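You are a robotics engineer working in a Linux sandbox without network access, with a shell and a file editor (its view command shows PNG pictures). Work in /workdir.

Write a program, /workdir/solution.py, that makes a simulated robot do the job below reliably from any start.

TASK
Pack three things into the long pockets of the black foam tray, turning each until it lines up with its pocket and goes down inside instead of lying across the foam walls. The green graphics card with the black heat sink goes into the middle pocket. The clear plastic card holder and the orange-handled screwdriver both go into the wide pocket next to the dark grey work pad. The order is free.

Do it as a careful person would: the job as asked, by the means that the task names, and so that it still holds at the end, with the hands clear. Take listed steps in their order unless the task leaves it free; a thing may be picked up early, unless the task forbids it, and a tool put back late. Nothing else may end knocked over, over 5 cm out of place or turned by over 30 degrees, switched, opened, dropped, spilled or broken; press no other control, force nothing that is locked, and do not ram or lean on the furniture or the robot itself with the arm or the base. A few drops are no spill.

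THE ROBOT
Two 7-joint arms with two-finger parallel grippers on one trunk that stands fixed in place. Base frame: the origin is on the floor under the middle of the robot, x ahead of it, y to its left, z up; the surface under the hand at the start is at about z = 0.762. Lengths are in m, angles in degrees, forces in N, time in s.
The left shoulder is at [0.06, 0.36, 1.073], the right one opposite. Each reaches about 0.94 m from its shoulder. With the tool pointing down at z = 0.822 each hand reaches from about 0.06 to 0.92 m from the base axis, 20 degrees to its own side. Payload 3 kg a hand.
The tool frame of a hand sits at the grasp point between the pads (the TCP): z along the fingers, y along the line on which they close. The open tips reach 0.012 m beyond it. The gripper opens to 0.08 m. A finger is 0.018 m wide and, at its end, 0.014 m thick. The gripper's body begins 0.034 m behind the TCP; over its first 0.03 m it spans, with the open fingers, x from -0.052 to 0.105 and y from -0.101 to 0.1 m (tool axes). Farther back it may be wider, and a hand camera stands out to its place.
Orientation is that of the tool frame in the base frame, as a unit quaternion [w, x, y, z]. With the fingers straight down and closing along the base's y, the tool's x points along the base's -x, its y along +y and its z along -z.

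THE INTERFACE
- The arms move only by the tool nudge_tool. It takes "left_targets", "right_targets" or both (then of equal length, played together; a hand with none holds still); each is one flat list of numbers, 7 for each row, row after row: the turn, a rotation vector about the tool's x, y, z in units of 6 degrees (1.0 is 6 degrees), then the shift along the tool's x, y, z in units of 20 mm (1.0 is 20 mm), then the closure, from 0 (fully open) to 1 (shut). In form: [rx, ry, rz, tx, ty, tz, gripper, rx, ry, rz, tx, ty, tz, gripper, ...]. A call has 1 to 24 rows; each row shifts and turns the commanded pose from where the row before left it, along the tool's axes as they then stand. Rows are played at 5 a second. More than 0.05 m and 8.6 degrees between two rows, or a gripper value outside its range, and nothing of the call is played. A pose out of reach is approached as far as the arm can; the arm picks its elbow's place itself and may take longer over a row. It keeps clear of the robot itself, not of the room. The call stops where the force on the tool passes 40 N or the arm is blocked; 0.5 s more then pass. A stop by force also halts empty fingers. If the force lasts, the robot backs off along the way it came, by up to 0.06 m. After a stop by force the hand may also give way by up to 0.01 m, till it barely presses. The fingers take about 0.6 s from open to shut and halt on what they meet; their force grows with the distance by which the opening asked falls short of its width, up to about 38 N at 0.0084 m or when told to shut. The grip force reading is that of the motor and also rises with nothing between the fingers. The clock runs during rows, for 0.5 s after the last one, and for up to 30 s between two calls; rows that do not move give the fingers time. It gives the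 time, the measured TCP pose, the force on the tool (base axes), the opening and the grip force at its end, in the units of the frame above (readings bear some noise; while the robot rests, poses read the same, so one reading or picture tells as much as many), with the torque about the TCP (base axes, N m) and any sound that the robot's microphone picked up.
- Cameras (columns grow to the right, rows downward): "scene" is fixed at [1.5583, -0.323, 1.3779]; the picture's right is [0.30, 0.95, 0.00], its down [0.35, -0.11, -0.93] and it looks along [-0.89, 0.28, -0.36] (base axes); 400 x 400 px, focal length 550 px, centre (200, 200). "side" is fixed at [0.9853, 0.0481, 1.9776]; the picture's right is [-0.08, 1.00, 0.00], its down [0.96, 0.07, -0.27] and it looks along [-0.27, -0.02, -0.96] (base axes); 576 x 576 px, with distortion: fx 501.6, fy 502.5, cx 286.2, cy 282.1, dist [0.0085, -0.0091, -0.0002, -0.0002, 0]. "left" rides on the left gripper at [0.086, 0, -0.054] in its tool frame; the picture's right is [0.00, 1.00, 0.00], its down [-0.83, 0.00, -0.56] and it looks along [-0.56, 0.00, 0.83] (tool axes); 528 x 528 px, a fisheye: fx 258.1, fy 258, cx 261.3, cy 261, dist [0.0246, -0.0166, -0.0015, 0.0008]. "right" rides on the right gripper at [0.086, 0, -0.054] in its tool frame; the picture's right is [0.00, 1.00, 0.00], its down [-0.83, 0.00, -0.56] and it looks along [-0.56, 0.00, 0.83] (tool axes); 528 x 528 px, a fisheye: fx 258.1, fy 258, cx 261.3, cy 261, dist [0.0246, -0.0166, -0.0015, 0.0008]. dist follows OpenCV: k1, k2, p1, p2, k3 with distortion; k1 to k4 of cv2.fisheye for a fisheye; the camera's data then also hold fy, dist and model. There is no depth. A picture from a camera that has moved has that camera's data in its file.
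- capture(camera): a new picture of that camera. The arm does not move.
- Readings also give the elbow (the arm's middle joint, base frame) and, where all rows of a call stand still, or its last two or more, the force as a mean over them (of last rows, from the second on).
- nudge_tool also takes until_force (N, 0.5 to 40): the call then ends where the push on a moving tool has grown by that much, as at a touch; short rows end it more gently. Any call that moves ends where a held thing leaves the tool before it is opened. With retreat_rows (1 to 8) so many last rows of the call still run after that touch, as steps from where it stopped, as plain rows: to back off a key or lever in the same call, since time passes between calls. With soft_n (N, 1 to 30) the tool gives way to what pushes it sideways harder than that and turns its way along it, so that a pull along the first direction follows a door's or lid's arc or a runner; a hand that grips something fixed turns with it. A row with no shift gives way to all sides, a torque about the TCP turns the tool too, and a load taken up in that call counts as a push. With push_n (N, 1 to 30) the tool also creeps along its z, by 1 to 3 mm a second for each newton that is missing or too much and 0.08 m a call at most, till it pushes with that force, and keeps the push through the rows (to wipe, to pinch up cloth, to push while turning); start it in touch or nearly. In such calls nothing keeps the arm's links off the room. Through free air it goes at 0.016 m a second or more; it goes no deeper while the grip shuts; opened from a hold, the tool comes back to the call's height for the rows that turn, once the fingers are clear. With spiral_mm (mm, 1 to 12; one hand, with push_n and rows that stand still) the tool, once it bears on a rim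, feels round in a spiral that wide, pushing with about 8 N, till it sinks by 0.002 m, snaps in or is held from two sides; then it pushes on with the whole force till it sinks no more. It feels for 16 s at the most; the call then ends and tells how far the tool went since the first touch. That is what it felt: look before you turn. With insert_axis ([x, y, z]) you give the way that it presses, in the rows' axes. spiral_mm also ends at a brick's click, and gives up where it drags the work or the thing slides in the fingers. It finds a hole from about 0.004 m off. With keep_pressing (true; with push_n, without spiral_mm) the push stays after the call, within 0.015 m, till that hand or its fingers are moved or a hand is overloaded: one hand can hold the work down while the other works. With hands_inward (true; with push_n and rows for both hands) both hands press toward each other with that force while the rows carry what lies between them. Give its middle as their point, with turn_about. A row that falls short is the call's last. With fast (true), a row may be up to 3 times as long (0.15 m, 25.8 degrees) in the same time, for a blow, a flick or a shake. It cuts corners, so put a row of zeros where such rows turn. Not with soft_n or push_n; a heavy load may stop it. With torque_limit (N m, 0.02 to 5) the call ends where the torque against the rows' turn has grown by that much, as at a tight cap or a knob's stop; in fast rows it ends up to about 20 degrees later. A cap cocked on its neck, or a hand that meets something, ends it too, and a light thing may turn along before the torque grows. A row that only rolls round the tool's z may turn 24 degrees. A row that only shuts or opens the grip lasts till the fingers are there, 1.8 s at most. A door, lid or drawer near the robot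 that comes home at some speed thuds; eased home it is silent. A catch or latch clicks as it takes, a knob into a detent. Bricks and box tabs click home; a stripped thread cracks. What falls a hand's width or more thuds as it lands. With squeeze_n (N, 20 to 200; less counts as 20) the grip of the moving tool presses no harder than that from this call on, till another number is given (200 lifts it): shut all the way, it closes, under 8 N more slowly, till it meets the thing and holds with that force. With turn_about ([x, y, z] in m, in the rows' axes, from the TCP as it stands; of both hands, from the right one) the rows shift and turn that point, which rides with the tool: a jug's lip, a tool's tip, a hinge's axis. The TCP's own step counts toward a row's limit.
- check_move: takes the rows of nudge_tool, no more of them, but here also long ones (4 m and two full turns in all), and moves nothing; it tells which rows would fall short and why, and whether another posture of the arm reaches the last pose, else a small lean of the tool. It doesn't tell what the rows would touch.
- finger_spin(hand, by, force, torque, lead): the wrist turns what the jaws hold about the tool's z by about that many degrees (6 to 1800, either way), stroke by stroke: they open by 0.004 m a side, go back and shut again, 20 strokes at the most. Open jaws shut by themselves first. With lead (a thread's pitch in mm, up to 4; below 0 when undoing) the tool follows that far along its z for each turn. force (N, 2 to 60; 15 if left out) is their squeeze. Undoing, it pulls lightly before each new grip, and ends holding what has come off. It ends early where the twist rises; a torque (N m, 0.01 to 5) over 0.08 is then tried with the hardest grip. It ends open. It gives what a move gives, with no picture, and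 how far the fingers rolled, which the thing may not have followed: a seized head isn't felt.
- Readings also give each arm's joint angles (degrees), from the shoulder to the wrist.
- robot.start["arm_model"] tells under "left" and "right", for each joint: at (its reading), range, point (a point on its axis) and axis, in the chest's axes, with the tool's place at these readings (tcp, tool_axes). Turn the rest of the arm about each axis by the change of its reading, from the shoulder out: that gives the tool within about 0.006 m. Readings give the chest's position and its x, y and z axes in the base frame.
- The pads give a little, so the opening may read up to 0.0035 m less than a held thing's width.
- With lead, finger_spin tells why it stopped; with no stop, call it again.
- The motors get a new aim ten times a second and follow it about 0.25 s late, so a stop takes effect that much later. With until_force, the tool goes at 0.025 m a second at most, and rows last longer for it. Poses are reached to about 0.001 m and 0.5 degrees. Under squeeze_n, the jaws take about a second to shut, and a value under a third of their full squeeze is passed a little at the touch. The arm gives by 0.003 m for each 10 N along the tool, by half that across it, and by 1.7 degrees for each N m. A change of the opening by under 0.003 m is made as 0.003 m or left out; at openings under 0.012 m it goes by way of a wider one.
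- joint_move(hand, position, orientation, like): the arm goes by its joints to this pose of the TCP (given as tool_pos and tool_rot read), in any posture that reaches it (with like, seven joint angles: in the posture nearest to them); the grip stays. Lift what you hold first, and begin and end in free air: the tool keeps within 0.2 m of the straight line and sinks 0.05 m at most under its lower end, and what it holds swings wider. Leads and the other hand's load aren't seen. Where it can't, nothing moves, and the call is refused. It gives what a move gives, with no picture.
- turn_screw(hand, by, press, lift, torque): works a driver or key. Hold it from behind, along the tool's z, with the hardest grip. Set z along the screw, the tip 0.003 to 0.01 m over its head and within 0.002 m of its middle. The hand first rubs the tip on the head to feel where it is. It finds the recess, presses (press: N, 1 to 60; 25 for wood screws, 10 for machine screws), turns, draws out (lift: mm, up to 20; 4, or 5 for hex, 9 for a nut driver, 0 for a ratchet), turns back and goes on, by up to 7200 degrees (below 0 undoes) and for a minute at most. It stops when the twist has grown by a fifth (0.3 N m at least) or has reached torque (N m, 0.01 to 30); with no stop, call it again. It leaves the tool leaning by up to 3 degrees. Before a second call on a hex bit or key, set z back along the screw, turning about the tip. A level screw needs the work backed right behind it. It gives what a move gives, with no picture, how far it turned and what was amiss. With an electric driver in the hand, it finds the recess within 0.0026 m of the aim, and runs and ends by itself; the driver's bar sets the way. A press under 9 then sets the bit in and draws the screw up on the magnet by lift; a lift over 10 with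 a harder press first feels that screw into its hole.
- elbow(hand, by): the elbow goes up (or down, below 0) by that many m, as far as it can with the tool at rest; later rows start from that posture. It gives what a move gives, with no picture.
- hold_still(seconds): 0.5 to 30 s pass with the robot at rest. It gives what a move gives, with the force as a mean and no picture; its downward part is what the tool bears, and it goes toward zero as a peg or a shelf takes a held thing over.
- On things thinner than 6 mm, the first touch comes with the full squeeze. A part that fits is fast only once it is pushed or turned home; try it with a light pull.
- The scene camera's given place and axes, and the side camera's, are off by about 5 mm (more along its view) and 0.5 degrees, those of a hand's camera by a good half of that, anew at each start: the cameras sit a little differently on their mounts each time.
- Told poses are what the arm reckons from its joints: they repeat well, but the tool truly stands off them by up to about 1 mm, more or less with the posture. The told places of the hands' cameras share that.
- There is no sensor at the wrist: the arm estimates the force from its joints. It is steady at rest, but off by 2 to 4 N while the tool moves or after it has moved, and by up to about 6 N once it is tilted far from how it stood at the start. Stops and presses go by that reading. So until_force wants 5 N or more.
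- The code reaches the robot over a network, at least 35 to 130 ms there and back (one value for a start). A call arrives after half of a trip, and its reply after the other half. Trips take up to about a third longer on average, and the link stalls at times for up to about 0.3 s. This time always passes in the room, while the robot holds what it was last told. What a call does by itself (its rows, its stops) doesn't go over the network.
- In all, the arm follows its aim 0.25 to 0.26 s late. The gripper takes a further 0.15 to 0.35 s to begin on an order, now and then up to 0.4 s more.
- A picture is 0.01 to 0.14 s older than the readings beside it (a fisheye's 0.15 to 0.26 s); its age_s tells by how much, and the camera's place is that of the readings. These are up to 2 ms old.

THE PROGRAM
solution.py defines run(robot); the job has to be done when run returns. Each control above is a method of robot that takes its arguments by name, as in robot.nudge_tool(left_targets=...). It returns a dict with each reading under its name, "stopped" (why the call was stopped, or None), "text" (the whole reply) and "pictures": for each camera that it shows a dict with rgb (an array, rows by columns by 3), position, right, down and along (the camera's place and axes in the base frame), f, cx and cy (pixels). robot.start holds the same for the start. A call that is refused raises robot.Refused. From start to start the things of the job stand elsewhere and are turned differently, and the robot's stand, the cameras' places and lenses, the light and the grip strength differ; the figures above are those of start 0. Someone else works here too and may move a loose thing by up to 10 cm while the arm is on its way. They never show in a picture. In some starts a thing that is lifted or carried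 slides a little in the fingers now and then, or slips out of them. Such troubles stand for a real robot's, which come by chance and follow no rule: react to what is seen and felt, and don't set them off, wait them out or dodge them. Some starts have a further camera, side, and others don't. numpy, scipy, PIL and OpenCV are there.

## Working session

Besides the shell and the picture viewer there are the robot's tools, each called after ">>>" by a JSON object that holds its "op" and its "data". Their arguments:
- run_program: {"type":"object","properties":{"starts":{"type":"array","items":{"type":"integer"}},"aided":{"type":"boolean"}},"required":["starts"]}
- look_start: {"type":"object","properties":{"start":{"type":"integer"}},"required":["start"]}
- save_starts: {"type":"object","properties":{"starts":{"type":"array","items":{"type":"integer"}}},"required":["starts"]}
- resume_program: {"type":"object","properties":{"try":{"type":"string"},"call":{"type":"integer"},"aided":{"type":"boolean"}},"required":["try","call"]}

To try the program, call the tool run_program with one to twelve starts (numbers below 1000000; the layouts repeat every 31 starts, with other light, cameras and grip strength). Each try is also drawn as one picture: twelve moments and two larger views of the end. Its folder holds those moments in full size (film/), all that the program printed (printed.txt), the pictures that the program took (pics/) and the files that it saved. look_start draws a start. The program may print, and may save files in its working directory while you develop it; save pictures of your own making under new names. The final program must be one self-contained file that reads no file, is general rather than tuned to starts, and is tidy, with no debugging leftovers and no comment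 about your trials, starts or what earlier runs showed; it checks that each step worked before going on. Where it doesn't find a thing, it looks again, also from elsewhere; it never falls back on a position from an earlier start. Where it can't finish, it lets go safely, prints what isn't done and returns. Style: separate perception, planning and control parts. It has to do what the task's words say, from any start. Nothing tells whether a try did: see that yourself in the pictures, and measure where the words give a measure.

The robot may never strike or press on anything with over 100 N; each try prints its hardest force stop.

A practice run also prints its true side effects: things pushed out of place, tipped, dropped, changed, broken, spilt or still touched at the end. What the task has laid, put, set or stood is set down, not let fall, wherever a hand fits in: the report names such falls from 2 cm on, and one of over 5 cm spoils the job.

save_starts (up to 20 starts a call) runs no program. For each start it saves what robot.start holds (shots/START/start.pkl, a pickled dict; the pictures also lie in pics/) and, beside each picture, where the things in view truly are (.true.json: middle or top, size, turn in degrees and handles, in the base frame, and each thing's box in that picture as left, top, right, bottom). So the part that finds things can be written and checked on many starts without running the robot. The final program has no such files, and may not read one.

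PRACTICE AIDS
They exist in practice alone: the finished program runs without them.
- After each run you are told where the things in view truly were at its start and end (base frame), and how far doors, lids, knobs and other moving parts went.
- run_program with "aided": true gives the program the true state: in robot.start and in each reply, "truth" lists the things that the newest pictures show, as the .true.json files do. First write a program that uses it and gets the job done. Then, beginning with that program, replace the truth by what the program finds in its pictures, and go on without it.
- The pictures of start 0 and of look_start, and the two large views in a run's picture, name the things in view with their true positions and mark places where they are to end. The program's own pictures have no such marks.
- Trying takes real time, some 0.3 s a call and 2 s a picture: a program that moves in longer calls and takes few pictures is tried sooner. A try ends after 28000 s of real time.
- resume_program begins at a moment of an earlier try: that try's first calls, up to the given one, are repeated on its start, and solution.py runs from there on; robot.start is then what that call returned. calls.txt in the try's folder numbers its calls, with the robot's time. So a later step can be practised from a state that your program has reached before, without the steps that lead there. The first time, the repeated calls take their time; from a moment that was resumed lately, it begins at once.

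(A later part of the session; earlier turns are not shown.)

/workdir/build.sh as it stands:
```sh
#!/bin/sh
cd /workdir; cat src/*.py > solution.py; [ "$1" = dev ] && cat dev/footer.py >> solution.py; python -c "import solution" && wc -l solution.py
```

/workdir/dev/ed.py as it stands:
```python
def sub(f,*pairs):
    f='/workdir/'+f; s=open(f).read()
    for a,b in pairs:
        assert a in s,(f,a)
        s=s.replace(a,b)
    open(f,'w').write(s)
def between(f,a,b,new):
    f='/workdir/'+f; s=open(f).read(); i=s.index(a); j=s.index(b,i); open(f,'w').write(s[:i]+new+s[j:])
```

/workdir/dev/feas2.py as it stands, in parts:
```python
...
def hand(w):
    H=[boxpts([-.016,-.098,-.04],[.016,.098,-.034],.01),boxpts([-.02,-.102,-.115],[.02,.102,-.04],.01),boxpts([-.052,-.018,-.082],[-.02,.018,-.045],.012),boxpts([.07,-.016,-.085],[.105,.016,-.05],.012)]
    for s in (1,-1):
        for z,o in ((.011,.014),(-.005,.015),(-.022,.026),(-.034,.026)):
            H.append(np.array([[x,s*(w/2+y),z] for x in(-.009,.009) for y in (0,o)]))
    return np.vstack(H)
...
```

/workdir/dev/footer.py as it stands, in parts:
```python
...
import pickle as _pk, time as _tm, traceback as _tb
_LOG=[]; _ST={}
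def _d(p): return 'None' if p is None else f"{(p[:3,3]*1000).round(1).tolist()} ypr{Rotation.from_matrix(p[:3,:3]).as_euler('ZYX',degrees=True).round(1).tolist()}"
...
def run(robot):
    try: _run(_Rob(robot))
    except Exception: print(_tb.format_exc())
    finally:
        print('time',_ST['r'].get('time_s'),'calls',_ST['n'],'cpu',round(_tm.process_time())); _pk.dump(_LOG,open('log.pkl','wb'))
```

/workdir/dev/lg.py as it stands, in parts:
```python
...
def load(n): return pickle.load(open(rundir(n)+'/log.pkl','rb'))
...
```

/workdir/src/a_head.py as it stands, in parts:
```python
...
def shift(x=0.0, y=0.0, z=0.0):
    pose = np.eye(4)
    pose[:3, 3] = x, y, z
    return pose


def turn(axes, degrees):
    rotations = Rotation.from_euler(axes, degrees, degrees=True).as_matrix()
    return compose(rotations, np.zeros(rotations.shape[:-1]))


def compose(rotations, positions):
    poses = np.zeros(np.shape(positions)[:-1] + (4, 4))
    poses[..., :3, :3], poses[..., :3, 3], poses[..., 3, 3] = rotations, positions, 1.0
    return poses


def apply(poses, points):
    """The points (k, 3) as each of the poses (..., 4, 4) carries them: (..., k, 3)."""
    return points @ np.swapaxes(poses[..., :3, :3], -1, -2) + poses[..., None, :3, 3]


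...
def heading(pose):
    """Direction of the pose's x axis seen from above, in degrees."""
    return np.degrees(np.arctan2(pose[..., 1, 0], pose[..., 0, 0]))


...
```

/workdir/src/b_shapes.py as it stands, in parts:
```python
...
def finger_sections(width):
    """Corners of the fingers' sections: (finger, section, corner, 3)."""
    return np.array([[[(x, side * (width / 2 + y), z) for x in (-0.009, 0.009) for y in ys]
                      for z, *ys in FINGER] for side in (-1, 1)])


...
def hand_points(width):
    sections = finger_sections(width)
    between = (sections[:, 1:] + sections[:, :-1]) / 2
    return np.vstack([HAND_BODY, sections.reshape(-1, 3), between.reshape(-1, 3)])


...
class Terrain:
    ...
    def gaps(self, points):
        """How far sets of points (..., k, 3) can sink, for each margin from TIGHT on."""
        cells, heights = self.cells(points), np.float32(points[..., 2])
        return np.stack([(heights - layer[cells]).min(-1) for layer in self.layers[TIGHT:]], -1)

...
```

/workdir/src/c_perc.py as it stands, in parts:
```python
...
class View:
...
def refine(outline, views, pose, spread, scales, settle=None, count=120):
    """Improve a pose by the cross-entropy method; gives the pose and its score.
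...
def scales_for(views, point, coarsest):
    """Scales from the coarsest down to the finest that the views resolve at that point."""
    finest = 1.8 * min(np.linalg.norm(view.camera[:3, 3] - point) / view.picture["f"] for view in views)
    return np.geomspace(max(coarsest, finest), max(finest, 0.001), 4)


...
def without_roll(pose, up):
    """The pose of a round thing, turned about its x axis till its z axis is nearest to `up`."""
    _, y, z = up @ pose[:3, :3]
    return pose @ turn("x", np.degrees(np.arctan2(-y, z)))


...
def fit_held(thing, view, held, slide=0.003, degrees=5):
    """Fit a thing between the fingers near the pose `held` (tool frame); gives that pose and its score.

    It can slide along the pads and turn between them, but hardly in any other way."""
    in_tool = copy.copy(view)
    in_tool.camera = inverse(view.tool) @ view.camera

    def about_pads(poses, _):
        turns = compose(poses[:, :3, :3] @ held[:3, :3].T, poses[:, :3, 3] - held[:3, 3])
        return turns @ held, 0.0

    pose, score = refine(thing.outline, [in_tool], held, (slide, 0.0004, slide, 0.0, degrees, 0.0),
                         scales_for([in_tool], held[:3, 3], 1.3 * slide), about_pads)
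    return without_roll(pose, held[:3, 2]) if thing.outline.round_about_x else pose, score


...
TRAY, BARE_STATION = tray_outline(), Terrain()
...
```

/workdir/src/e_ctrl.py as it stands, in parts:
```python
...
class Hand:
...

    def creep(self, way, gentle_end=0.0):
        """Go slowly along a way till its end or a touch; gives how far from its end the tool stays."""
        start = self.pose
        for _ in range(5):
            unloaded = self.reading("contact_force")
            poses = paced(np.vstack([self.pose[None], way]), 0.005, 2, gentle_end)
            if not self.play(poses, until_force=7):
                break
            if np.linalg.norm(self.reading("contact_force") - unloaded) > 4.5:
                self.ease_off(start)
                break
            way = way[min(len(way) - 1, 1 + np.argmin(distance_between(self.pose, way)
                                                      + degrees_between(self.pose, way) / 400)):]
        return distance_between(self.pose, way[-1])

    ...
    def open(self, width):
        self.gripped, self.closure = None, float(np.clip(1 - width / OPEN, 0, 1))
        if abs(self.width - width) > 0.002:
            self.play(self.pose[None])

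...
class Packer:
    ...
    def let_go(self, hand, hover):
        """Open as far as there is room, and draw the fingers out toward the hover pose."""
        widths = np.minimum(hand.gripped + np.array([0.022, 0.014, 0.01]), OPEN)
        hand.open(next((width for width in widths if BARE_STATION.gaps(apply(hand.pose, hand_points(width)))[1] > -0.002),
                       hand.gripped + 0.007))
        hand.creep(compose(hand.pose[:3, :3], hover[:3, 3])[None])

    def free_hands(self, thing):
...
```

View /workdir/dev/m.png

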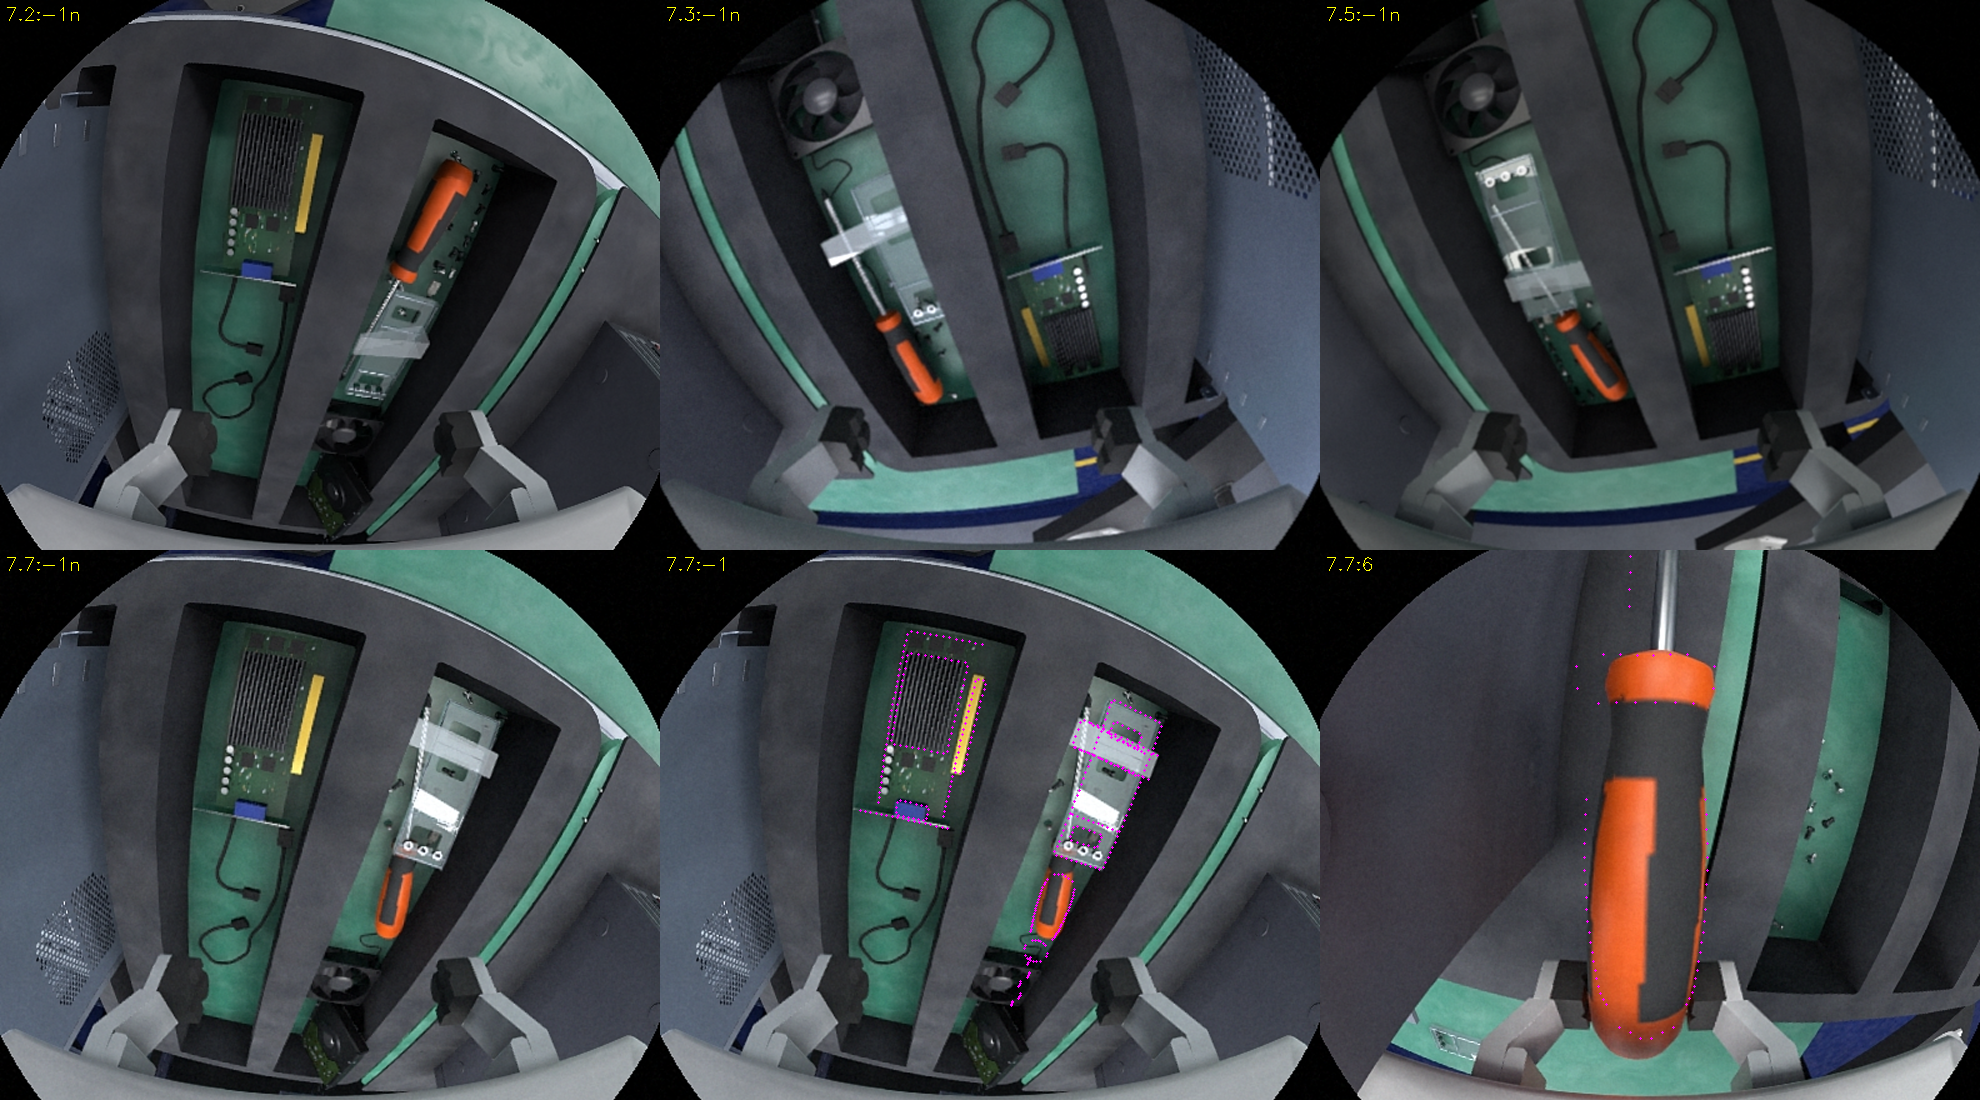

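```bash
cd /workdir/dev; cat > e1.py <<'E'
from lg import *
NM={'graphics card':'graphics card','screwdriver':'cross screwdriver','card holder':'clear card holder'}
CEN={'graphics card':(0,0,.0075),'screwdriver':(.066,0,0),'card holder':(0,-.001,.022)}
def tray_true(L):
    for e in L:
        for t in e['truth'] or []:
            if t['name']=='foam tray screw pocket': return shift(*t['top'][:2])@turn('z',t['yaw']+90)@shift(-.2685)
if __name__=='__main__':
  for r in sys.argv[1:]:
    L=load(r); T=tray_true(L); print(r)
    for i,e in enumerate(L):
        d=e['frame']@T  # true tray in believed frame
        p=apply(d,np.array([[.15,-.07,0]]))[0]-(.15,-.07,0)
        s=f"{i:2d} {e['side'][0]} tray {(p[:2]*1000).round(1)} {heading(d):.1f}".ljust(32)
        fits=[(n,f[0],f[2]) for n,f in e.get('fits',{}).items() if f[1]]
        if 'held' in e: fits.append((e['held'][0],e['tool']@e['held'][1],-1))
        for n,p,sc in fits:
            t=[t for t in e['truth'] if t['name']==NM[n]]
            if not t: s+=f' {n[:5]} notruth'; continue
            c=apply(p,np.array([CEN[n]]))[0]; tc=apply(e['frame'],np.array([t[0]['centre']]))[0]
            tool=e['tool'][:3,:3]
            s+=f" | {n[:5]}{'*' if sc<0 else ''} {((c-tc)*1000).round()} tool {((c-tc)@tool*1000).round()}"
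        print(s)
E
python e1.py 7.2 7.3 7.5 7.7
```

```text
7.2
 0 r tray [3.3 4. ] 0.2         
 1 r tray [2.7 0.2] 0.1          | graph [-1.  0. -1.] tool [1. 0. 1.]
 2 r tray [2.7 0.2] 0.1          | graph* [-1.  1. -1.] tool [1. 1. 1.]
 3 r tray [2.7 0.2] 0.1          | graph* [ 1.  3. -2.] tool [ 2. -3.  1.]
 4 r tray [2.7 0.2] 0.1          | graph [  4.   2. -13.] tool [ 8. -2. 11.]
 5 r tray [2.7 0.2] 0.1          | graph [ 2.  2. -2.] tool [ 2. -2.  2.]
 6 r tray [2.7 0.2] 0.1          | screw [ 5.  1. -1.] tool [ 4. -1.  3.]
 7 r tray [2.7 0.2] 0.1          | screw [4. 1. 0.] tool [ 3. -0.  3.]
 8 r tray [2.7 0.2] 0.1          | screw* [ 6.  2. -4.] tool [ 2. -1.  7.]
 9 r tray [2.7 0.2] 0.1          | screw* [ 6.  2. -6.] tool [ 1. -2.  9.]
10 r tray [-0.4 -1.2] 0.1        | screw [ 6.  1. -4.] tool [ 4. -1.  6.]
11 l tray [-0.4 -1.2] 0.1        | card  [-0.  5.  2.] tool [ 3.  3. -2.]
12 l tray [-0.4 -1.2] 0.1        | card * [-1.  4.  2.] tool [ 4.  2. -2.]
13 l tray [-0.4 -1.2] 0.1        | card  [-0.  5.  2.] tool [ 4.  3. -2.]
14 r tray [-0.4 -1.2] 0.1        | card  [ 2. -1. -0.] tool [ 2. -1.  0.]
15 r tray [-0.4 -1.2] 0.1        | card * [ 1. -1. -1.] tool [ 1. -0.  1.]
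16 r tray [-0.4 -1.2] 0.1        | card * [-0. -2. -1.] tool [2. 0. 1.]
17 r tray [0.8 0.9] 0.2          | card  [ 0.  2. -2.] tool [-2. -0.  2.]
18 r tray [0.8 0.9] 0.2          | graph [ 2.  1. -4.] tool [-2.  0.  4.] | screw [-0. -0. 18.] tool [  1.  -0. -18.] | card  [-3. -0. -1.] tool [3. 1. 1.]
7.3
 0 r tray [-0.5 -1.6] 0.2       
 1 r tray [-0.7 -0.4] 0.4        | graph [ 0.  1. -2.] tool [-1.  1.  2.]
 2 r tray [-0.7 -0.4] 0.4        | graph* [ 1.  0. -1.] tool [-1.  0.  1.]
 3 r tray [-0.7 -0.4] 0.4        | graph* [ 1.  1. -1.] tool [ 2. -1.  1.]
 4 r tray [-0.7 -0.4] 0.4        | graph [ 1.  1. -3.] tool [ 2. -1.  3.]
 5 r tray [-0.7 -0.4] 0.4        | screw [ 3. -3. 11.] tool [ 8.  1. -9.]
 6 r tray [-0.7 -0.4] 0.4        | screw [ 2.  1. -0.] tool [-1. -1.  1.]
 7 r tray [-0.7 -0.4] 0.4        | screw [ 4.  1. -0.] tool [ 3. -1.  2.]
 8 r tray [-0.7 -0.4] 0.4        | screw* [ 5.  3. -3.] tool [ 2. -3.  6.]
 9 r tray [-0.7 -0.4] 0.4        | screw* [ 5.  0. -5.] tool [ 2. -1.  7.]
10 r tray [-6.2 -1.2] 0.3        | screw [ 4.  1. -2.] tool [ 3. -1.  3.]
11 l tray [-6.2 -1.2] 0.3        | card  [-0.  1.  0.] tool [ 0.  1. -0.]
12 l tray [-6.2 -1.2] 0.3        | card * [ 0.  1. -0.] tool [-0.  1.  0.]
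13 l tray [-6.2 -1.2] 0.3        | card  [-0.  0.  0.] tool [ 0.  0. -0.]
14 r tray [-6.2 -1.2] 0.3        | card  [3. 1. 0.] tool [ 3. -1. -0.]
15 r tray [-6.2 -1.2] 0.3        | card * [ 3.  1. -1.] tool [ 3. -0.  1.]
16 r tray [-6.2 -1.2] 0.3        | card * [ 2. -2. -1.] tool [ 2. -2.  1.]
17 r tray [-3.8  0.3] 0.2        | card  [2. 8. 3.] tool [-8. -3. -3.]
18 r tray [-3.8  0.3] 0.2        | graph [-1.  2. -3.] tool [-1. -2.  3.] | screw [11. -6. 17.] tool [ 12.   2. -17.] | card  [ 2.  9. -1.] tool [-1. -9.  1.]
7.5
 0 r tray [-2.   0.9] -0.3      
 1 r tray [-2.1  0.8] 0.0        | graph [-1. -0. -2.] tool [ 1. -0.  2.]
 2 r tray [-2.1  0.8] 0.0        | graph* [-6.  0. -1.] tool [6. 0. 1.]
 3 r tray [-2.1  0.8] 0.0        | graph* [ 6.  4. -4.] tool [ 7. -4.  1.]
 4 r tray [-2.1  0.8] 0.0        | graph [  4.   5. -12.] tool [ 7. -5. 10.]
 5 r tray [-2.1  0.8] 0.0        | graph [  5.   6. -11.] tool [ 4. -6. 11.]
 6 r tray [-2.1  0.8] 0.0        | graph [ 1.  4. -4.] tool [-0. -5.  4.]
 7 r tray [-2.1  0.8] 0.0        | screw [ 7. -0. -1.] tool [-2. -7.  1.]
 8 r tray [-2.1  0.8] 0.0        | screw [3. 4. 1.] tool [ 3. -4.  3.]
 9 r tray [-2.1  0.8] 0.0        | screw* [0. 2. 5.] tool [ 4. -3. -2.]
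10 r tray [-2.1  0.8] 0.0        | screw* [1. 4. 6.] tool [ 4. -4. -4.]
11 r tray [-4.6 -5. ] -0.2       | screw [5. 4. 1.] tool [ 5. -4. -0.]
12 l tray [-4.6 -5. ] -0.2       | card  [ 0. -2. -0.] tool [ 0. -2.  0.]
13 l tray [-4.6 -5. ] -0.2       | card * [ 0. -1. -0.] tool [ 0. -1.  0.]
14 l tray [-4.6 -5. ] -0.2       | card  [ 0. -1. -0.] tool [-0. -1.  0.]
15 r tray [-4.6 -5. ] -0.2       | card  [ 3.  3. -0.] tool [ 3. -3. -0.]
16 r tray [-4.6 -5. ] -0.2       | card * [5. 1. 1.] tool [ 5. -1. -2.]
17 r tray [-4.6 -5. ] -0.2       | card * [ 3. -2.  0.] tool [ 1. -3.  0.]
18 r tray [-5.5  0.2] -0.2       | card  [3. 0. 5.] tool [-0. -4. -4.]
19 r tray [-5.5  0.2] -0.2       | graph [ 1.  6. -4.] tool [-1. -6.  4.] | screw [15. -4. 22.] tool [ 16.   0. -22.] | card  [6. 1. 9.] tool [ 6. -3. -9.]
7.7
 0 r tray [0.5 3.8] 0.2         
 1 r tray [1.1 0.8] 0.5          | graph [-0. -1. -2.] tool [-0. -1.  2.]
 2 r tray [1.1 0.8] 0.5          | graph* [ 3. -1.  1.] tool [-2. -1. -1.]
 3 r tray [1.1 0.8] 0.5          | graph* [-2. -3. -0.] tool [-2.  3.  1.]
 4 r tray [0.1 5.2] 0.8          | graph [-1. -3. -3.] tool [-0.  3.  3.]
 5 r tray [0.1 5.2] 0.8          | screw [ 1. -6. -1.] tool [0. 6. 1.]
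 6 r tray [0.1 5.2] 0.8          | screw* [ 1. -1. 17.] tool [  4.   1. -16.]
 7 r tray [0.1 5.2] 0.8          | screw* [-6. -2. 14.] tool [  4.  -3. -15.]
 8 r tray [ 7.1 -0.6] 0.4        | screw [-3. -0.  0.] tool [ 3. -0. -1.]
 9 l tray [ 7.1 -0.6] 0.4        | card  [-4. -3.  0.] tool [ 4. -3. -0.]
10 l tray [ 7.1 -0.6] 0.4        | card * [-3. -2. -2.] tool [ 3. -2.  2.]
11 l tray [ 7.1 -0.6] 0.4        | card * [-3.  1. -1.] tool [ 1. -3.  1.]
12 l tray [ 0.2 -1.5] -0.6       | card  [-4. -0.  0.] tool [ 0. -4. -1.]
13 r tray [ 0.2 -1.5] -0.6       | graph [ 2.  3. -4.] tool [-3.  2.  4.] | screw [169.  24.   2.] tool [-169.  -20.   -2.] | card  [-0.  1.  4.] tool [-0.  1. -4.]
```

```bash
cd /workdir/dev; python - <<'E'
from ed import *
sub('src/e_ctrl.py',
('''    def creep(self, way, gentle_end=0.0):''','''    def creep(self, way, gentle_end=0.0, force=7):'''),
('until_force=7','until_force=force'),
('- unloaded) > 4.5:','- unloaded) > 0.65 * force:'),
('''        hand.open(next((width for width in widths if BARE_STATION.gaps(apply(hand.pose, hand_points(width)))[1] > -0.002),
                       hand.gripped + 0.007))
        hand.creep(compose(hand.pose[:3, :3], hover[:3, 3])[None])
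''','''        fingers = np.array([finger_sections(width).reshape(-1, 3) for width in widths])
        roomy = BARE_STATION.gaps(apply(hand.pose, fingers))[:, 1] > -0.002
        hand.open(widths[roomy.argmax()] if roomy.any() else hand.gripped + 0.007)
        hand.creep(compose(hand.pose[:3, :3], hover[:3, 3])[None], force=14)
'''))
between('src/c_perc.py','    def about_pads(poses, _):','    return without_roll(pose, held[:3, 2])','''    skew = degrees / 2 if thing.outline.round_about_x else 0.0
    pose, score = refine(thing.outline, [in_tool], held, (slide, 0.0004, slide, skew, degrees, skew),
                         scales_for([in_tool], held[:3, 3], 1.3 * slide), about_pads)
''')
sub('src/c_perc.py',('''    skew = degrees / 2''','''    def about_pads(poses, _):
        turns = compose(poses[:, :3, :3] @ held[:3, :3].T, poses[:, :3, 3] - held[:3, 3])
        return turns @ held, 0.0

    skew = degrees / 2'''))
sub('dev/footer.py',
('_LOG=[]; _ST={}','''_LOG=[]; _ST={}; _OUT=[]; _print=print
def print(*a):
    s=' '.join(map(str,a)); _OUT.append(s)
    if not s.startswith(('[','   ')) or 'left the tool' in s or 'sound' in s.lower(): _print(s[:400] if 'Traceback' not in s else s[-900:])'''),
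("_pk.dump(_LOG,open('log.pkl','wb'))","_pk.dump(_LOG,open('log.pkl','wb')); open('trace.txt','w').write('\\n'.join(_OUT))"))
E
cd ..; ./build.sh dev
```

```text
1461 solution.py
```

>>> {"op": "run_program", "data": {"starts": [0,4,6,8,9,10,11,12], "aided": true}}

```text
start 0: the program ran to its end; ended at 294 s after 107 calls; force stops 0; side effects: none; picture: runs/008_start0/film.png
truly, at the start (base frame, m): graphics card middle [0.422, 0.102, 0.77], turned -90.0 degrees; foam tray cable pocket top [0.901, -0.147, 0.777], turned -90.0 degrees; cross screwdriver middle [0.806, 0.123, 0.871], turned -3.0 degrees; foam tray screw pocket top [0.901, -0.004, 0.777], turned -90.0 degrees; clear card holder middle [0.473, 0.275, 0.784], turned -29.0 degrees; card slot cover middle [0.719, 0.245, 0.921], turned -87.0 degrees; side panel middle [0.827, -0.28, 0.935], turned 90.0 degrees; power supply fan rotor middle [0.715, 0.477, 0.963], turned to 0.0 degrees (shut 0.0, open 360.0); processor fan rotor middle [0.817, 0.339, 0.924], turned to -0.0 degrees (shut 0.0, open 360.0); wide drive power plug middle [0.771, -0.162, 0.78], turned 97.0 degrees
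truly, at the end (base frame, m): graphics card middle [0.716, -0.148, 0.788], turned -178.0 degrees; foam tray cable pocket top [0.901, -0.147, 0.777], turned -90.0 degrees; cross screwdriver middle [0.802, -0.023, 0.796], turned -12.0 degrees; foam tray screw pocket top [0.901, -0.004, 0.777], turned -90.0 degrees; clear card holder middle [0.869, -0.005, 0.812], turned -93.0 degrees; dust brush middle [0.4, 0.612, 0.768], turned -90.0 degrees; power supply fan rotor middle [0.715, 0.477, 0.963], turned to 0.0 degrees (shut 0.0, open 360.0)
truly, parts that move: power supply fan rotor turns from 0 (shut) to 360 (open) degrees: 0 at the start, 0 to 0 on the way, 0 at the end; processor fan rotor turns from 0 (shut) to 360 (open) degrees: -0 at the start, -0 to -0 on the way, -0 at the end; fan rotor turns from 0 (shut) to 360 (open) degrees: -0 at the start, -0 to -0 on the way, -0 at the end
Trouble with the screwdriver: no hand can take it as it lies.
Trouble with the screwdriver: no hand can take it as it lies.
Trouble with the screwdriver: no hand can take it as it lies.
Trouble with the screwdriver: no hand can take it as it lies.
Trouble with the screwdriver: no hand can take it as it lies.
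Trouble with the screwdriver: no hand can take it as it lies.
Trouble with the screwdriver: no hand can take it as it lies.
Trouble with the screwdriver: no hand can take it as it lies.
Trouble with the screwdriver: no hand can take it as it lies.
Trouble with the screwdriver: no hand can take it as it lies.
Trouble with the screwdriver: no hand can take it as it lies.
Trouble with the screwdriver: no hand can take it as it lies.
Trouble with the screwdriver: no hand can take it as it lies.
Trouble with the screwdriver: no hand can take it as it lies.
Trouble with the screwdriver: no hand can take it as it lies.
Trouble with the screwdriver: no hand can take it as it lies.
Trouble with the screwdriver: no hand can take it as it lies.
Trouble with the screwdriver: no hand can take it as it lies.
Not packed: screwdriver.
time 294.1 calls 107 cpu 116

start 4: the program ran to its end; ended at 266 s after 105 calls; force stops 0; side effects: none; picture: runs/008_start4/film.png
truly, at the start (base frame, m): graphics card middle [0.618, 0.092, 0.77], turned -135.0 degrees; foam tray cable pocket top [0.781, -0.423, 0.777], turned -135.0 degrees; cross screwdriver middle [0.904, -0.164, 0.871], turned -47.0 degrees; foam tray screw pocket top [0.882, -0.322, 0.777], turned -135.0 degrees; clear card holder middle [0.79, 0.246, 0.784], turned -161.0 degrees; side panel middle [0.634, -0.464, 0.935], turned 45.0 degrees; wide drive power plug middle [0.678, -0.342, 0.78], turned 52.0 degrees; card slot cover middle [0.93, -0.017, 0.921], turned -132.0 degrees; drive power cable middle [0.73, -0.389, 0.779]; data plug middle [0.744, -0.33, 0.78], turned 50.0 degrees; narrow supply plug middle [0.782, -0.398, 0.78], turned -46.0 degrees
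truly, at the end (base frame, m): graphics card middle [0.65, -0.294, 0.788], turned 140.0 degrees; foam tray cable pocket top [0.781, -0.423, 0.777], turned -135.0 degrees; cross screwdriver middle [0.789, -0.238, 0.79], turned -48.0 degrees; foam tray screw pocket top [0.882, -0.322, 0.777], turned -135.0 degrees; clear card holder middle [0.858, -0.3, 0.809], turned -136.0 degrees; side panel middle [0.634, -0.464, 0.935], turned 45.0 degrees
truly, parts that move: fan rotor turns from 0 (shut) to 360 (open) degrees: -0 at the start, -0 to -0 on the way, -0 at the end; processor fan rotor turns from 0 (shut) to 360 (open) degrees: -0 at the start, -0 to -0 on the way, -0 at the end; power supply fan rotor turns from 0 (shut) to 360 (open) degrees: 0 at the start, 0 to 0 on the way, 0 at the end
Trouble with the graphics card: the fingers have not got it.
Trouble with the graphics card: there is no free way for the right hand.
   stop c74: stopped in row 10 (left hand): the held thing left the tool; the comma F [-0.5, 1.5, 1.3] w 0.0 z 0.8591
Trouble with the card holder: it has left the fingers.
All three things are packed.
time 265.6 calls 105 cpu 45

start 6: the program ran to its end; ended at 329 s after 142 calls; force stops 0; side effects: none; picture: runs/008_start6/film.png
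truly, at the start (base frame, m): graphics card middle [0.654, 0.128, 0.77], turned -135.0 degrees; foam tray cable pocket top [0.816, -0.388, 0.777], turned -135.0 degrees; cross screwdriver middle [0.94, -0.128, 0.871], turned -47.0 degrees; foam tray screw pocket top [0.918, -0.286, 0.777], turned -135.0 degrees; clear card holder middle [0.783, 0.268, 0.784], turned 148.0 degrees; side panel middle [0.67, -0.429, 0.935], turned 45.0 degrees; wide drive power plug middle [0.713, -0.306, 0.78], turned 52.0 degrees; drive power cable middle [0.765, -0.354, 0.779]; data plug middle [0.779, -0.294, 0.78], turned 50.0 degrees; narrow supply plug middle [0.817, -0.363, 0.78], turned -46.0 degrees
truly, at the end (base frame, m): graphics card middle [0.683, -0.257, 0.788], turned 140.0 degrees; foam tray cable pocket top [0.816, -0.388, 0.777], turned -135.0 degrees; cross screwdriver middle [0.814, -0.209, 0.789], turned -55.0 degrees; foam tray screw pocket top [0.918, -0.286, 0.777], turned -135.0 degrees; clear card holder middle [0.89, -0.265, 0.802], turned -131.0 degrees; side panel middle [0.666, -0.431, 0.934], turned 45.0 degrees
truly, parts that move: fan rotor turns from 0 (shut) to 360 (open) degrees: -0 at the start, -0 to 0.2 on the way, 0.2 at the end; processor fan rotor turns from 0 (shut) to 360 (open) degrees: -0 at the start, -0 to -0 on the way, -0 at the end; power supply fan rotor turns from 0 (shut) to 360 (open) degrees: 0 at the start, 0 to 0 on the way, 0 at the end
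Trouble with the graphics card: no hand can take it as it lies.
Trouble with the card holder: it does not go down.
All three things are packed.
time 329.4 calls 142 cpu 50

start 8: the program ran to its end; ended at 279 s after 115 calls; force stops 3, the hardest at 40 N; side effects: none; picture: runs/008_start8/film.png
truly, at the start (base frame, m): graphics card middle [0.618, 0.092, 0.77], turned -135.0 degrees; foam tray cable pocket top [0.781, -0.423, 0.777], turned -135.0 degrees; cross screwdriver middle [0.904, -0.164, 0.871], turned -47.0 degrees; foam tray screw pocket top [0.883, -0.322, 0.777], turned -135.0 degrees; clear card holder middle [0.696, 0.228, 0.784], turned -13.0 degrees; side panel middle [0.634, -0.464, 0.935], turned 45.0 degrees; card slot cover middle [0.93, -0.017, 0.921], turned -132.0 degrees
truly, at the end (base frame, m): graphics card middle [0.646, -0.294, 0.788], turned 138.0 degrees; foam tray cable pocket top [0.781, -0.423, 0.777], turned -135.0 degrees; cross screwdriver middle [0.795, -0.209, 0.794], turned -35.0 degrees; foam tray screw pocket top [0.883, -0.322, 0.777], turned -135.0 degrees; clear card holder middle [0.83, -0.275, 0.803], turned 50.0 degrees; side panel middle [0.633, -0.465, 0.935], turned 45.0 degrees
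truly, parts that move: fan rotor turns from 0 (shut) to 360 (open) degrees: -0 at the start, -0 to -0 on the way, -0 at the end; processor fan rotor turns from 0 (shut) to 360 (open) degrees: -0 at the start, -0 to -0 on the way, -0 at the end; power supply fan rotor turns from 0 (shut) to 360 (open) degrees: 0 at the start, 0 to 0 on the way, 0 at the end
Trouble with the graphics card: the fingers have not got it.
Trouble with the graphics card: the fingers have not got it.
Trouble with the graphics card: there is no free way for the right hand.
All three things are packed.
time 278.5 calls 115 cpu 51

start 9: the program ran to its end; ended at 281 s after 114 calls; force stops 0; side effects: none; picture: runs/008_start9/film.png
truly, at the start (base frame, m): graphics card middle [0.654, 0.128, 0.77], turned -135.0 degrees; foam tray cable pocket top [0.816, -0.388, 0.777], turned -135.0 degrees; cross screwdriver middle [0.94, -0.128, 0.871], turned -47.0 degrees; foam tray screw pocket top [0.918, -0.286, 0.777], turned -135.0 degrees; clear card holder middle [0.791, 0.181, 0.784], turned -52.0 degrees; side panel middle [0.67, -0.429, 0.935], turned 45.0 degrees; wide drive power plug middle [0.713, -0.306, 0.78], turned 52.0 degrees; drive power cable middle [0.765, -0.354, 0.779]; card slot cover middle [0.965, 0.019, 0.921], turned -132.0 degrees; data plug middle [0.779, -0.294, 0.78], turned 50.0 degrees; fan screw middle [0.739, -0.105, 0.78], turned -75.0 degrees; narrow supply plug middle [0.817, -0.363, 0.78], turned -46.0 degrees; fan screw middle [0.796, -0.164, 0.78], turned 40.0 degrees; case screw middle [0.814, -0.205, 0.78], turned -96.0 degrees; fan screw middle [0.79, -0.137, 0.78], turned 128.0 degrees; fan screw middle [0.814, -0.177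, 0.78], turned -156.0 degrees
truly, at the end (base frame, m): graphics card middle [0.683, -0.257, 0.788], turned 138.0 degrees; foam tray cable pocket top [0.816, -0.388, 0.777], turned -135.0 degrees; cross screwdriver middle [0.835, -0.198, 0.79], turned -46.0 degrees; foam tray screw pocket top [0.918, -0.286, 0.777], turned -135.0 degrees; clear card holder middle [0.887, -0.245, 0.811], turned -142.0 degrees; side panel middle [0.67, -0.429, 0.935], turned 45.0 degrees
truly, parts that move: processor fan rotor turns from 0 (shut) to 360 (open) degrees: -0 at the start, -0 to -0 on the way, -0 at the end
Trouble with the graphics card: no hand can take it as it lies.
Trouble with the screwdriver: no hand can take it as it lies.
Trouble with the screwdriver: no hand can take it as it lies.
Trouble with the screwdriver: no hand can take it as it lies.
Trouble with the screwdriver: no hand can take it as it lies.
Trouble with the screwdriver: no hand can take it as it lies.
Trouble with the screwdriver: no hand can take it as it lies.
Trouble with the screwdriver: no hand can take it as it lies.
Trouble with the screwdriver: no hand can take it as it lies.
Trouble with the screwdriver: no hand can take it as it lies.
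Trouble with the screwdriver: no hand can take it as it lies.
Trouble with the screwdriver: no hand can take it as it lies.
Trouble with the screwdriver: no hand can take it as it lies.
Not packed: screwdriver.
time 280.9 calls 114 cpu 87

start 10: the program ran to its end; ended at 283 s after 105 calls; force stops 0; side effects: none; picture: runs/008_start10/film.png
truly, at the start (base frame, m): graphics card middle [0.583, 0.128, 0.77], turned -135.0 degrees; foam tray cable pocket top [0.746, -0.388, 0.777], turned -135.0 degrees; cross screwdriver middle [0.869, -0.128, 0.871], turned -47.0 degrees; foam tray screw pocket top [0.847, -0.286, 0.777], turned -135.0 degrees; clear card holder middle [0.706, 0.309, 0.784], turned 139.0 degrees; side panel middle [0.599, -0.429, 0.935], turned 45.0 degrees; wide drive power plug middle [0.643, -0.306, 0.78], turned 52.0 degrees; data plug middle [0.708, -0.294, 0.78], turned 50.0 degrees; drive power cable middle [0.694, -0.354, 0.779]; narrow supply plug middle [0.746, -0.363, 0.78], turned -46.0 degrees
truly, at the end (base frame, m): graphics card middle [0.615, -0.257, 0.788], turned 138.0 degrees; foam tray cable pocket top [0.746, -0.388, 0.777], turned -135.0 degrees; cross screwdriver middle [0.77, -0.201, 0.79], turned -45.0 degrees; foam tray screw pocket top [0.847, -0.286, 0.777], turned -135.0 degrees; clear card holder middle [0.827, -0.252, 0.812], turned -137.0 degrees; side panel middle [0.599, -0.429, 0.935], turned 45.0 degrees
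truly, parts that move: fan rotor turns from 0 (shut) to 360 (open) degrees: -0 at the start, -0 to -0 on the way, -0 at the end; processor fan rotor turns from 0 (shut) to 360 (open) degrees: -0 at the start, -0 to -0 on the way, -0 at the end; power supply fan rotor turns from 0 (shut) to 360 (open) degrees: 0 at the start, 0 to 0 on the way, 0 at the end
All three things are packed.
time 283.3 calls 105 cpu 51

start 11: the program ran to its end; ended at 361 s after 154 calls; force stops 0; side effects: none; picture: runs/008_start11/film.png
truly, at the start (base frame, m): graphics card middle [0.618, 0.092, 0.77], turned -135.0 degrees; foam tray cable pocket top [0.781, -0.423, 0.777], turned -135.0 degrees; cross screwdriver middle [0.904, -0.164, 0.871], turned -47.0 degrees; foam tray screw pocket top [0.883, -0.322, 0.777], turned -135.0 degrees; clear card holder middle [0.727, 0.283, 0.784], turned 132.0 degrees; side panel middle [0.634, -0.464, 0.935], turned 45.0 degrees; wide drive power plug middle [0.678, -0.341, 0.78], turned 52.0 degrees; data plug middle [0.744, -0.33, 0.78], turned 50.0 degrees; drive power cable middle [0.73, -0.389, 0.779]; narrow supply plug middle [0.782, -0.398, 0.78], turned -46.0 degrees; data plug middle [0.81, -0.436, 0.78], turned -10.0 degrees; data cable middle [0.817, -0.441, 0.779]
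truly, at the end (base frame, m): graphics card middle [0.648, -0.295, 0.788], turned 135.0 degrees; foam tray cable pocket top [0.781, -0.423, 0.777], turned -135.0 degrees; cross screwdriver middle [0.792, -0.24, 0.788], turned -45.0 degrees; foam tray screw pocket top [0.883, -0.322, 0.777], turned -135.0 degrees; clear card holder middle [0.867, -0.295, 0.804], turned -136.0 degrees; side panel middle [0.63, -0.467, 0.934], turned 45.0 degrees
truly, parts that move: fan rotor turns from 0 (shut) to 360 (open) degrees: -0 at the start, -0.5 to -0 on the way, -0.5 at the end; processor fan rotor turns from 0 (shut) to 360 (open) degrees: -0 at the start, -0 to -0 on the way, -0 at the end; power supply fan rotor turns from 0 (shut) to 360 (open) degrees: 0 at the start, 0 to 0 on the way, 0 at the end
Trouble with the graphics card: the fingers have not got it.
Trouble with the graphics card: the fingers have not got it.
Trouble with the card holder: it does not go down.
Trouble with the screwdriver: no hand can take it as it lies.
Trouble with the screwdriver: no hand can take it as it lies.
All three things are packed.
time 360.5 calls 154 cpu 62

start 12: the program ran to its end; ended at 220 s after 86 calls; force stops 0; side effects: none; picture: runs/008_start12/film.png
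truly, at the start (base frame, m): graphics card middle [0.618, 0.163, 0.77], turned -135.0 degrees; foam tray cable pocket top [0.781, -0.352, 0.777], turned -135.0 degrees; cross screwdriver middle [0.904, -0.093, 0.871], turned -47.0 degrees; foam tray screw pocket top [0.883, -0.251, 0.777], turned -135.0 degrees; clear card holder middle [0.814, 0.226, 0.784], turned 153.0 degrees; side panel middle [0.634, -0.393, 0.935], turned 45.0 degrees; wide drive power plug middle [0.678, -0.271, 0.78], turned 52.0 degrees; data plug middle [0.744, -0.259, 0.78], turned 50.0 degrees; drive power cable middle [0.73, -0.319, 0.779]; narrow supply plug middle [0.782, -0.327, 0.78], turned -46.0 degrees; fan plug middle [0.808, -0.135, 0.78], turned 42.0 degrees
truly, at the end (base frame, m): graphics card middle [0.644, -0.223, 0.788], turned 136.0 degrees; foam tray cable pocket top [0.781, -0.352, 0.777], turned -135.0 degrees; cross screwdriver middle [0.78, -0.168, 0.793], turned -43.0 degrees; foam tray screw pocket top [0.883, -0.251, 0.777], turned -135.0 degrees; clear card holder middle [0.851, -0.212, 0.804], turned -136.0 degrees; side panel middle [0.634, -0.393, 0.935], turned 45.0 degrees
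truly, parts that move: fan rotor turns from 0 (shut) to 360 (open) degrees: -0 at the start, -0 to -0 on the way, -0 at the end; processor fan rotor turns from 0 (shut) to 360 (open) degrees: -0 at the start, -0 to -0 on the way, -0 at the end; power supply fan rotor turns from 0 (shut) to 360 (open) degrees: 0 at the start, 0 to 0 on the way, 0 at the end
All three things are packed.
time 219.8 calls 86 cpu 39
```

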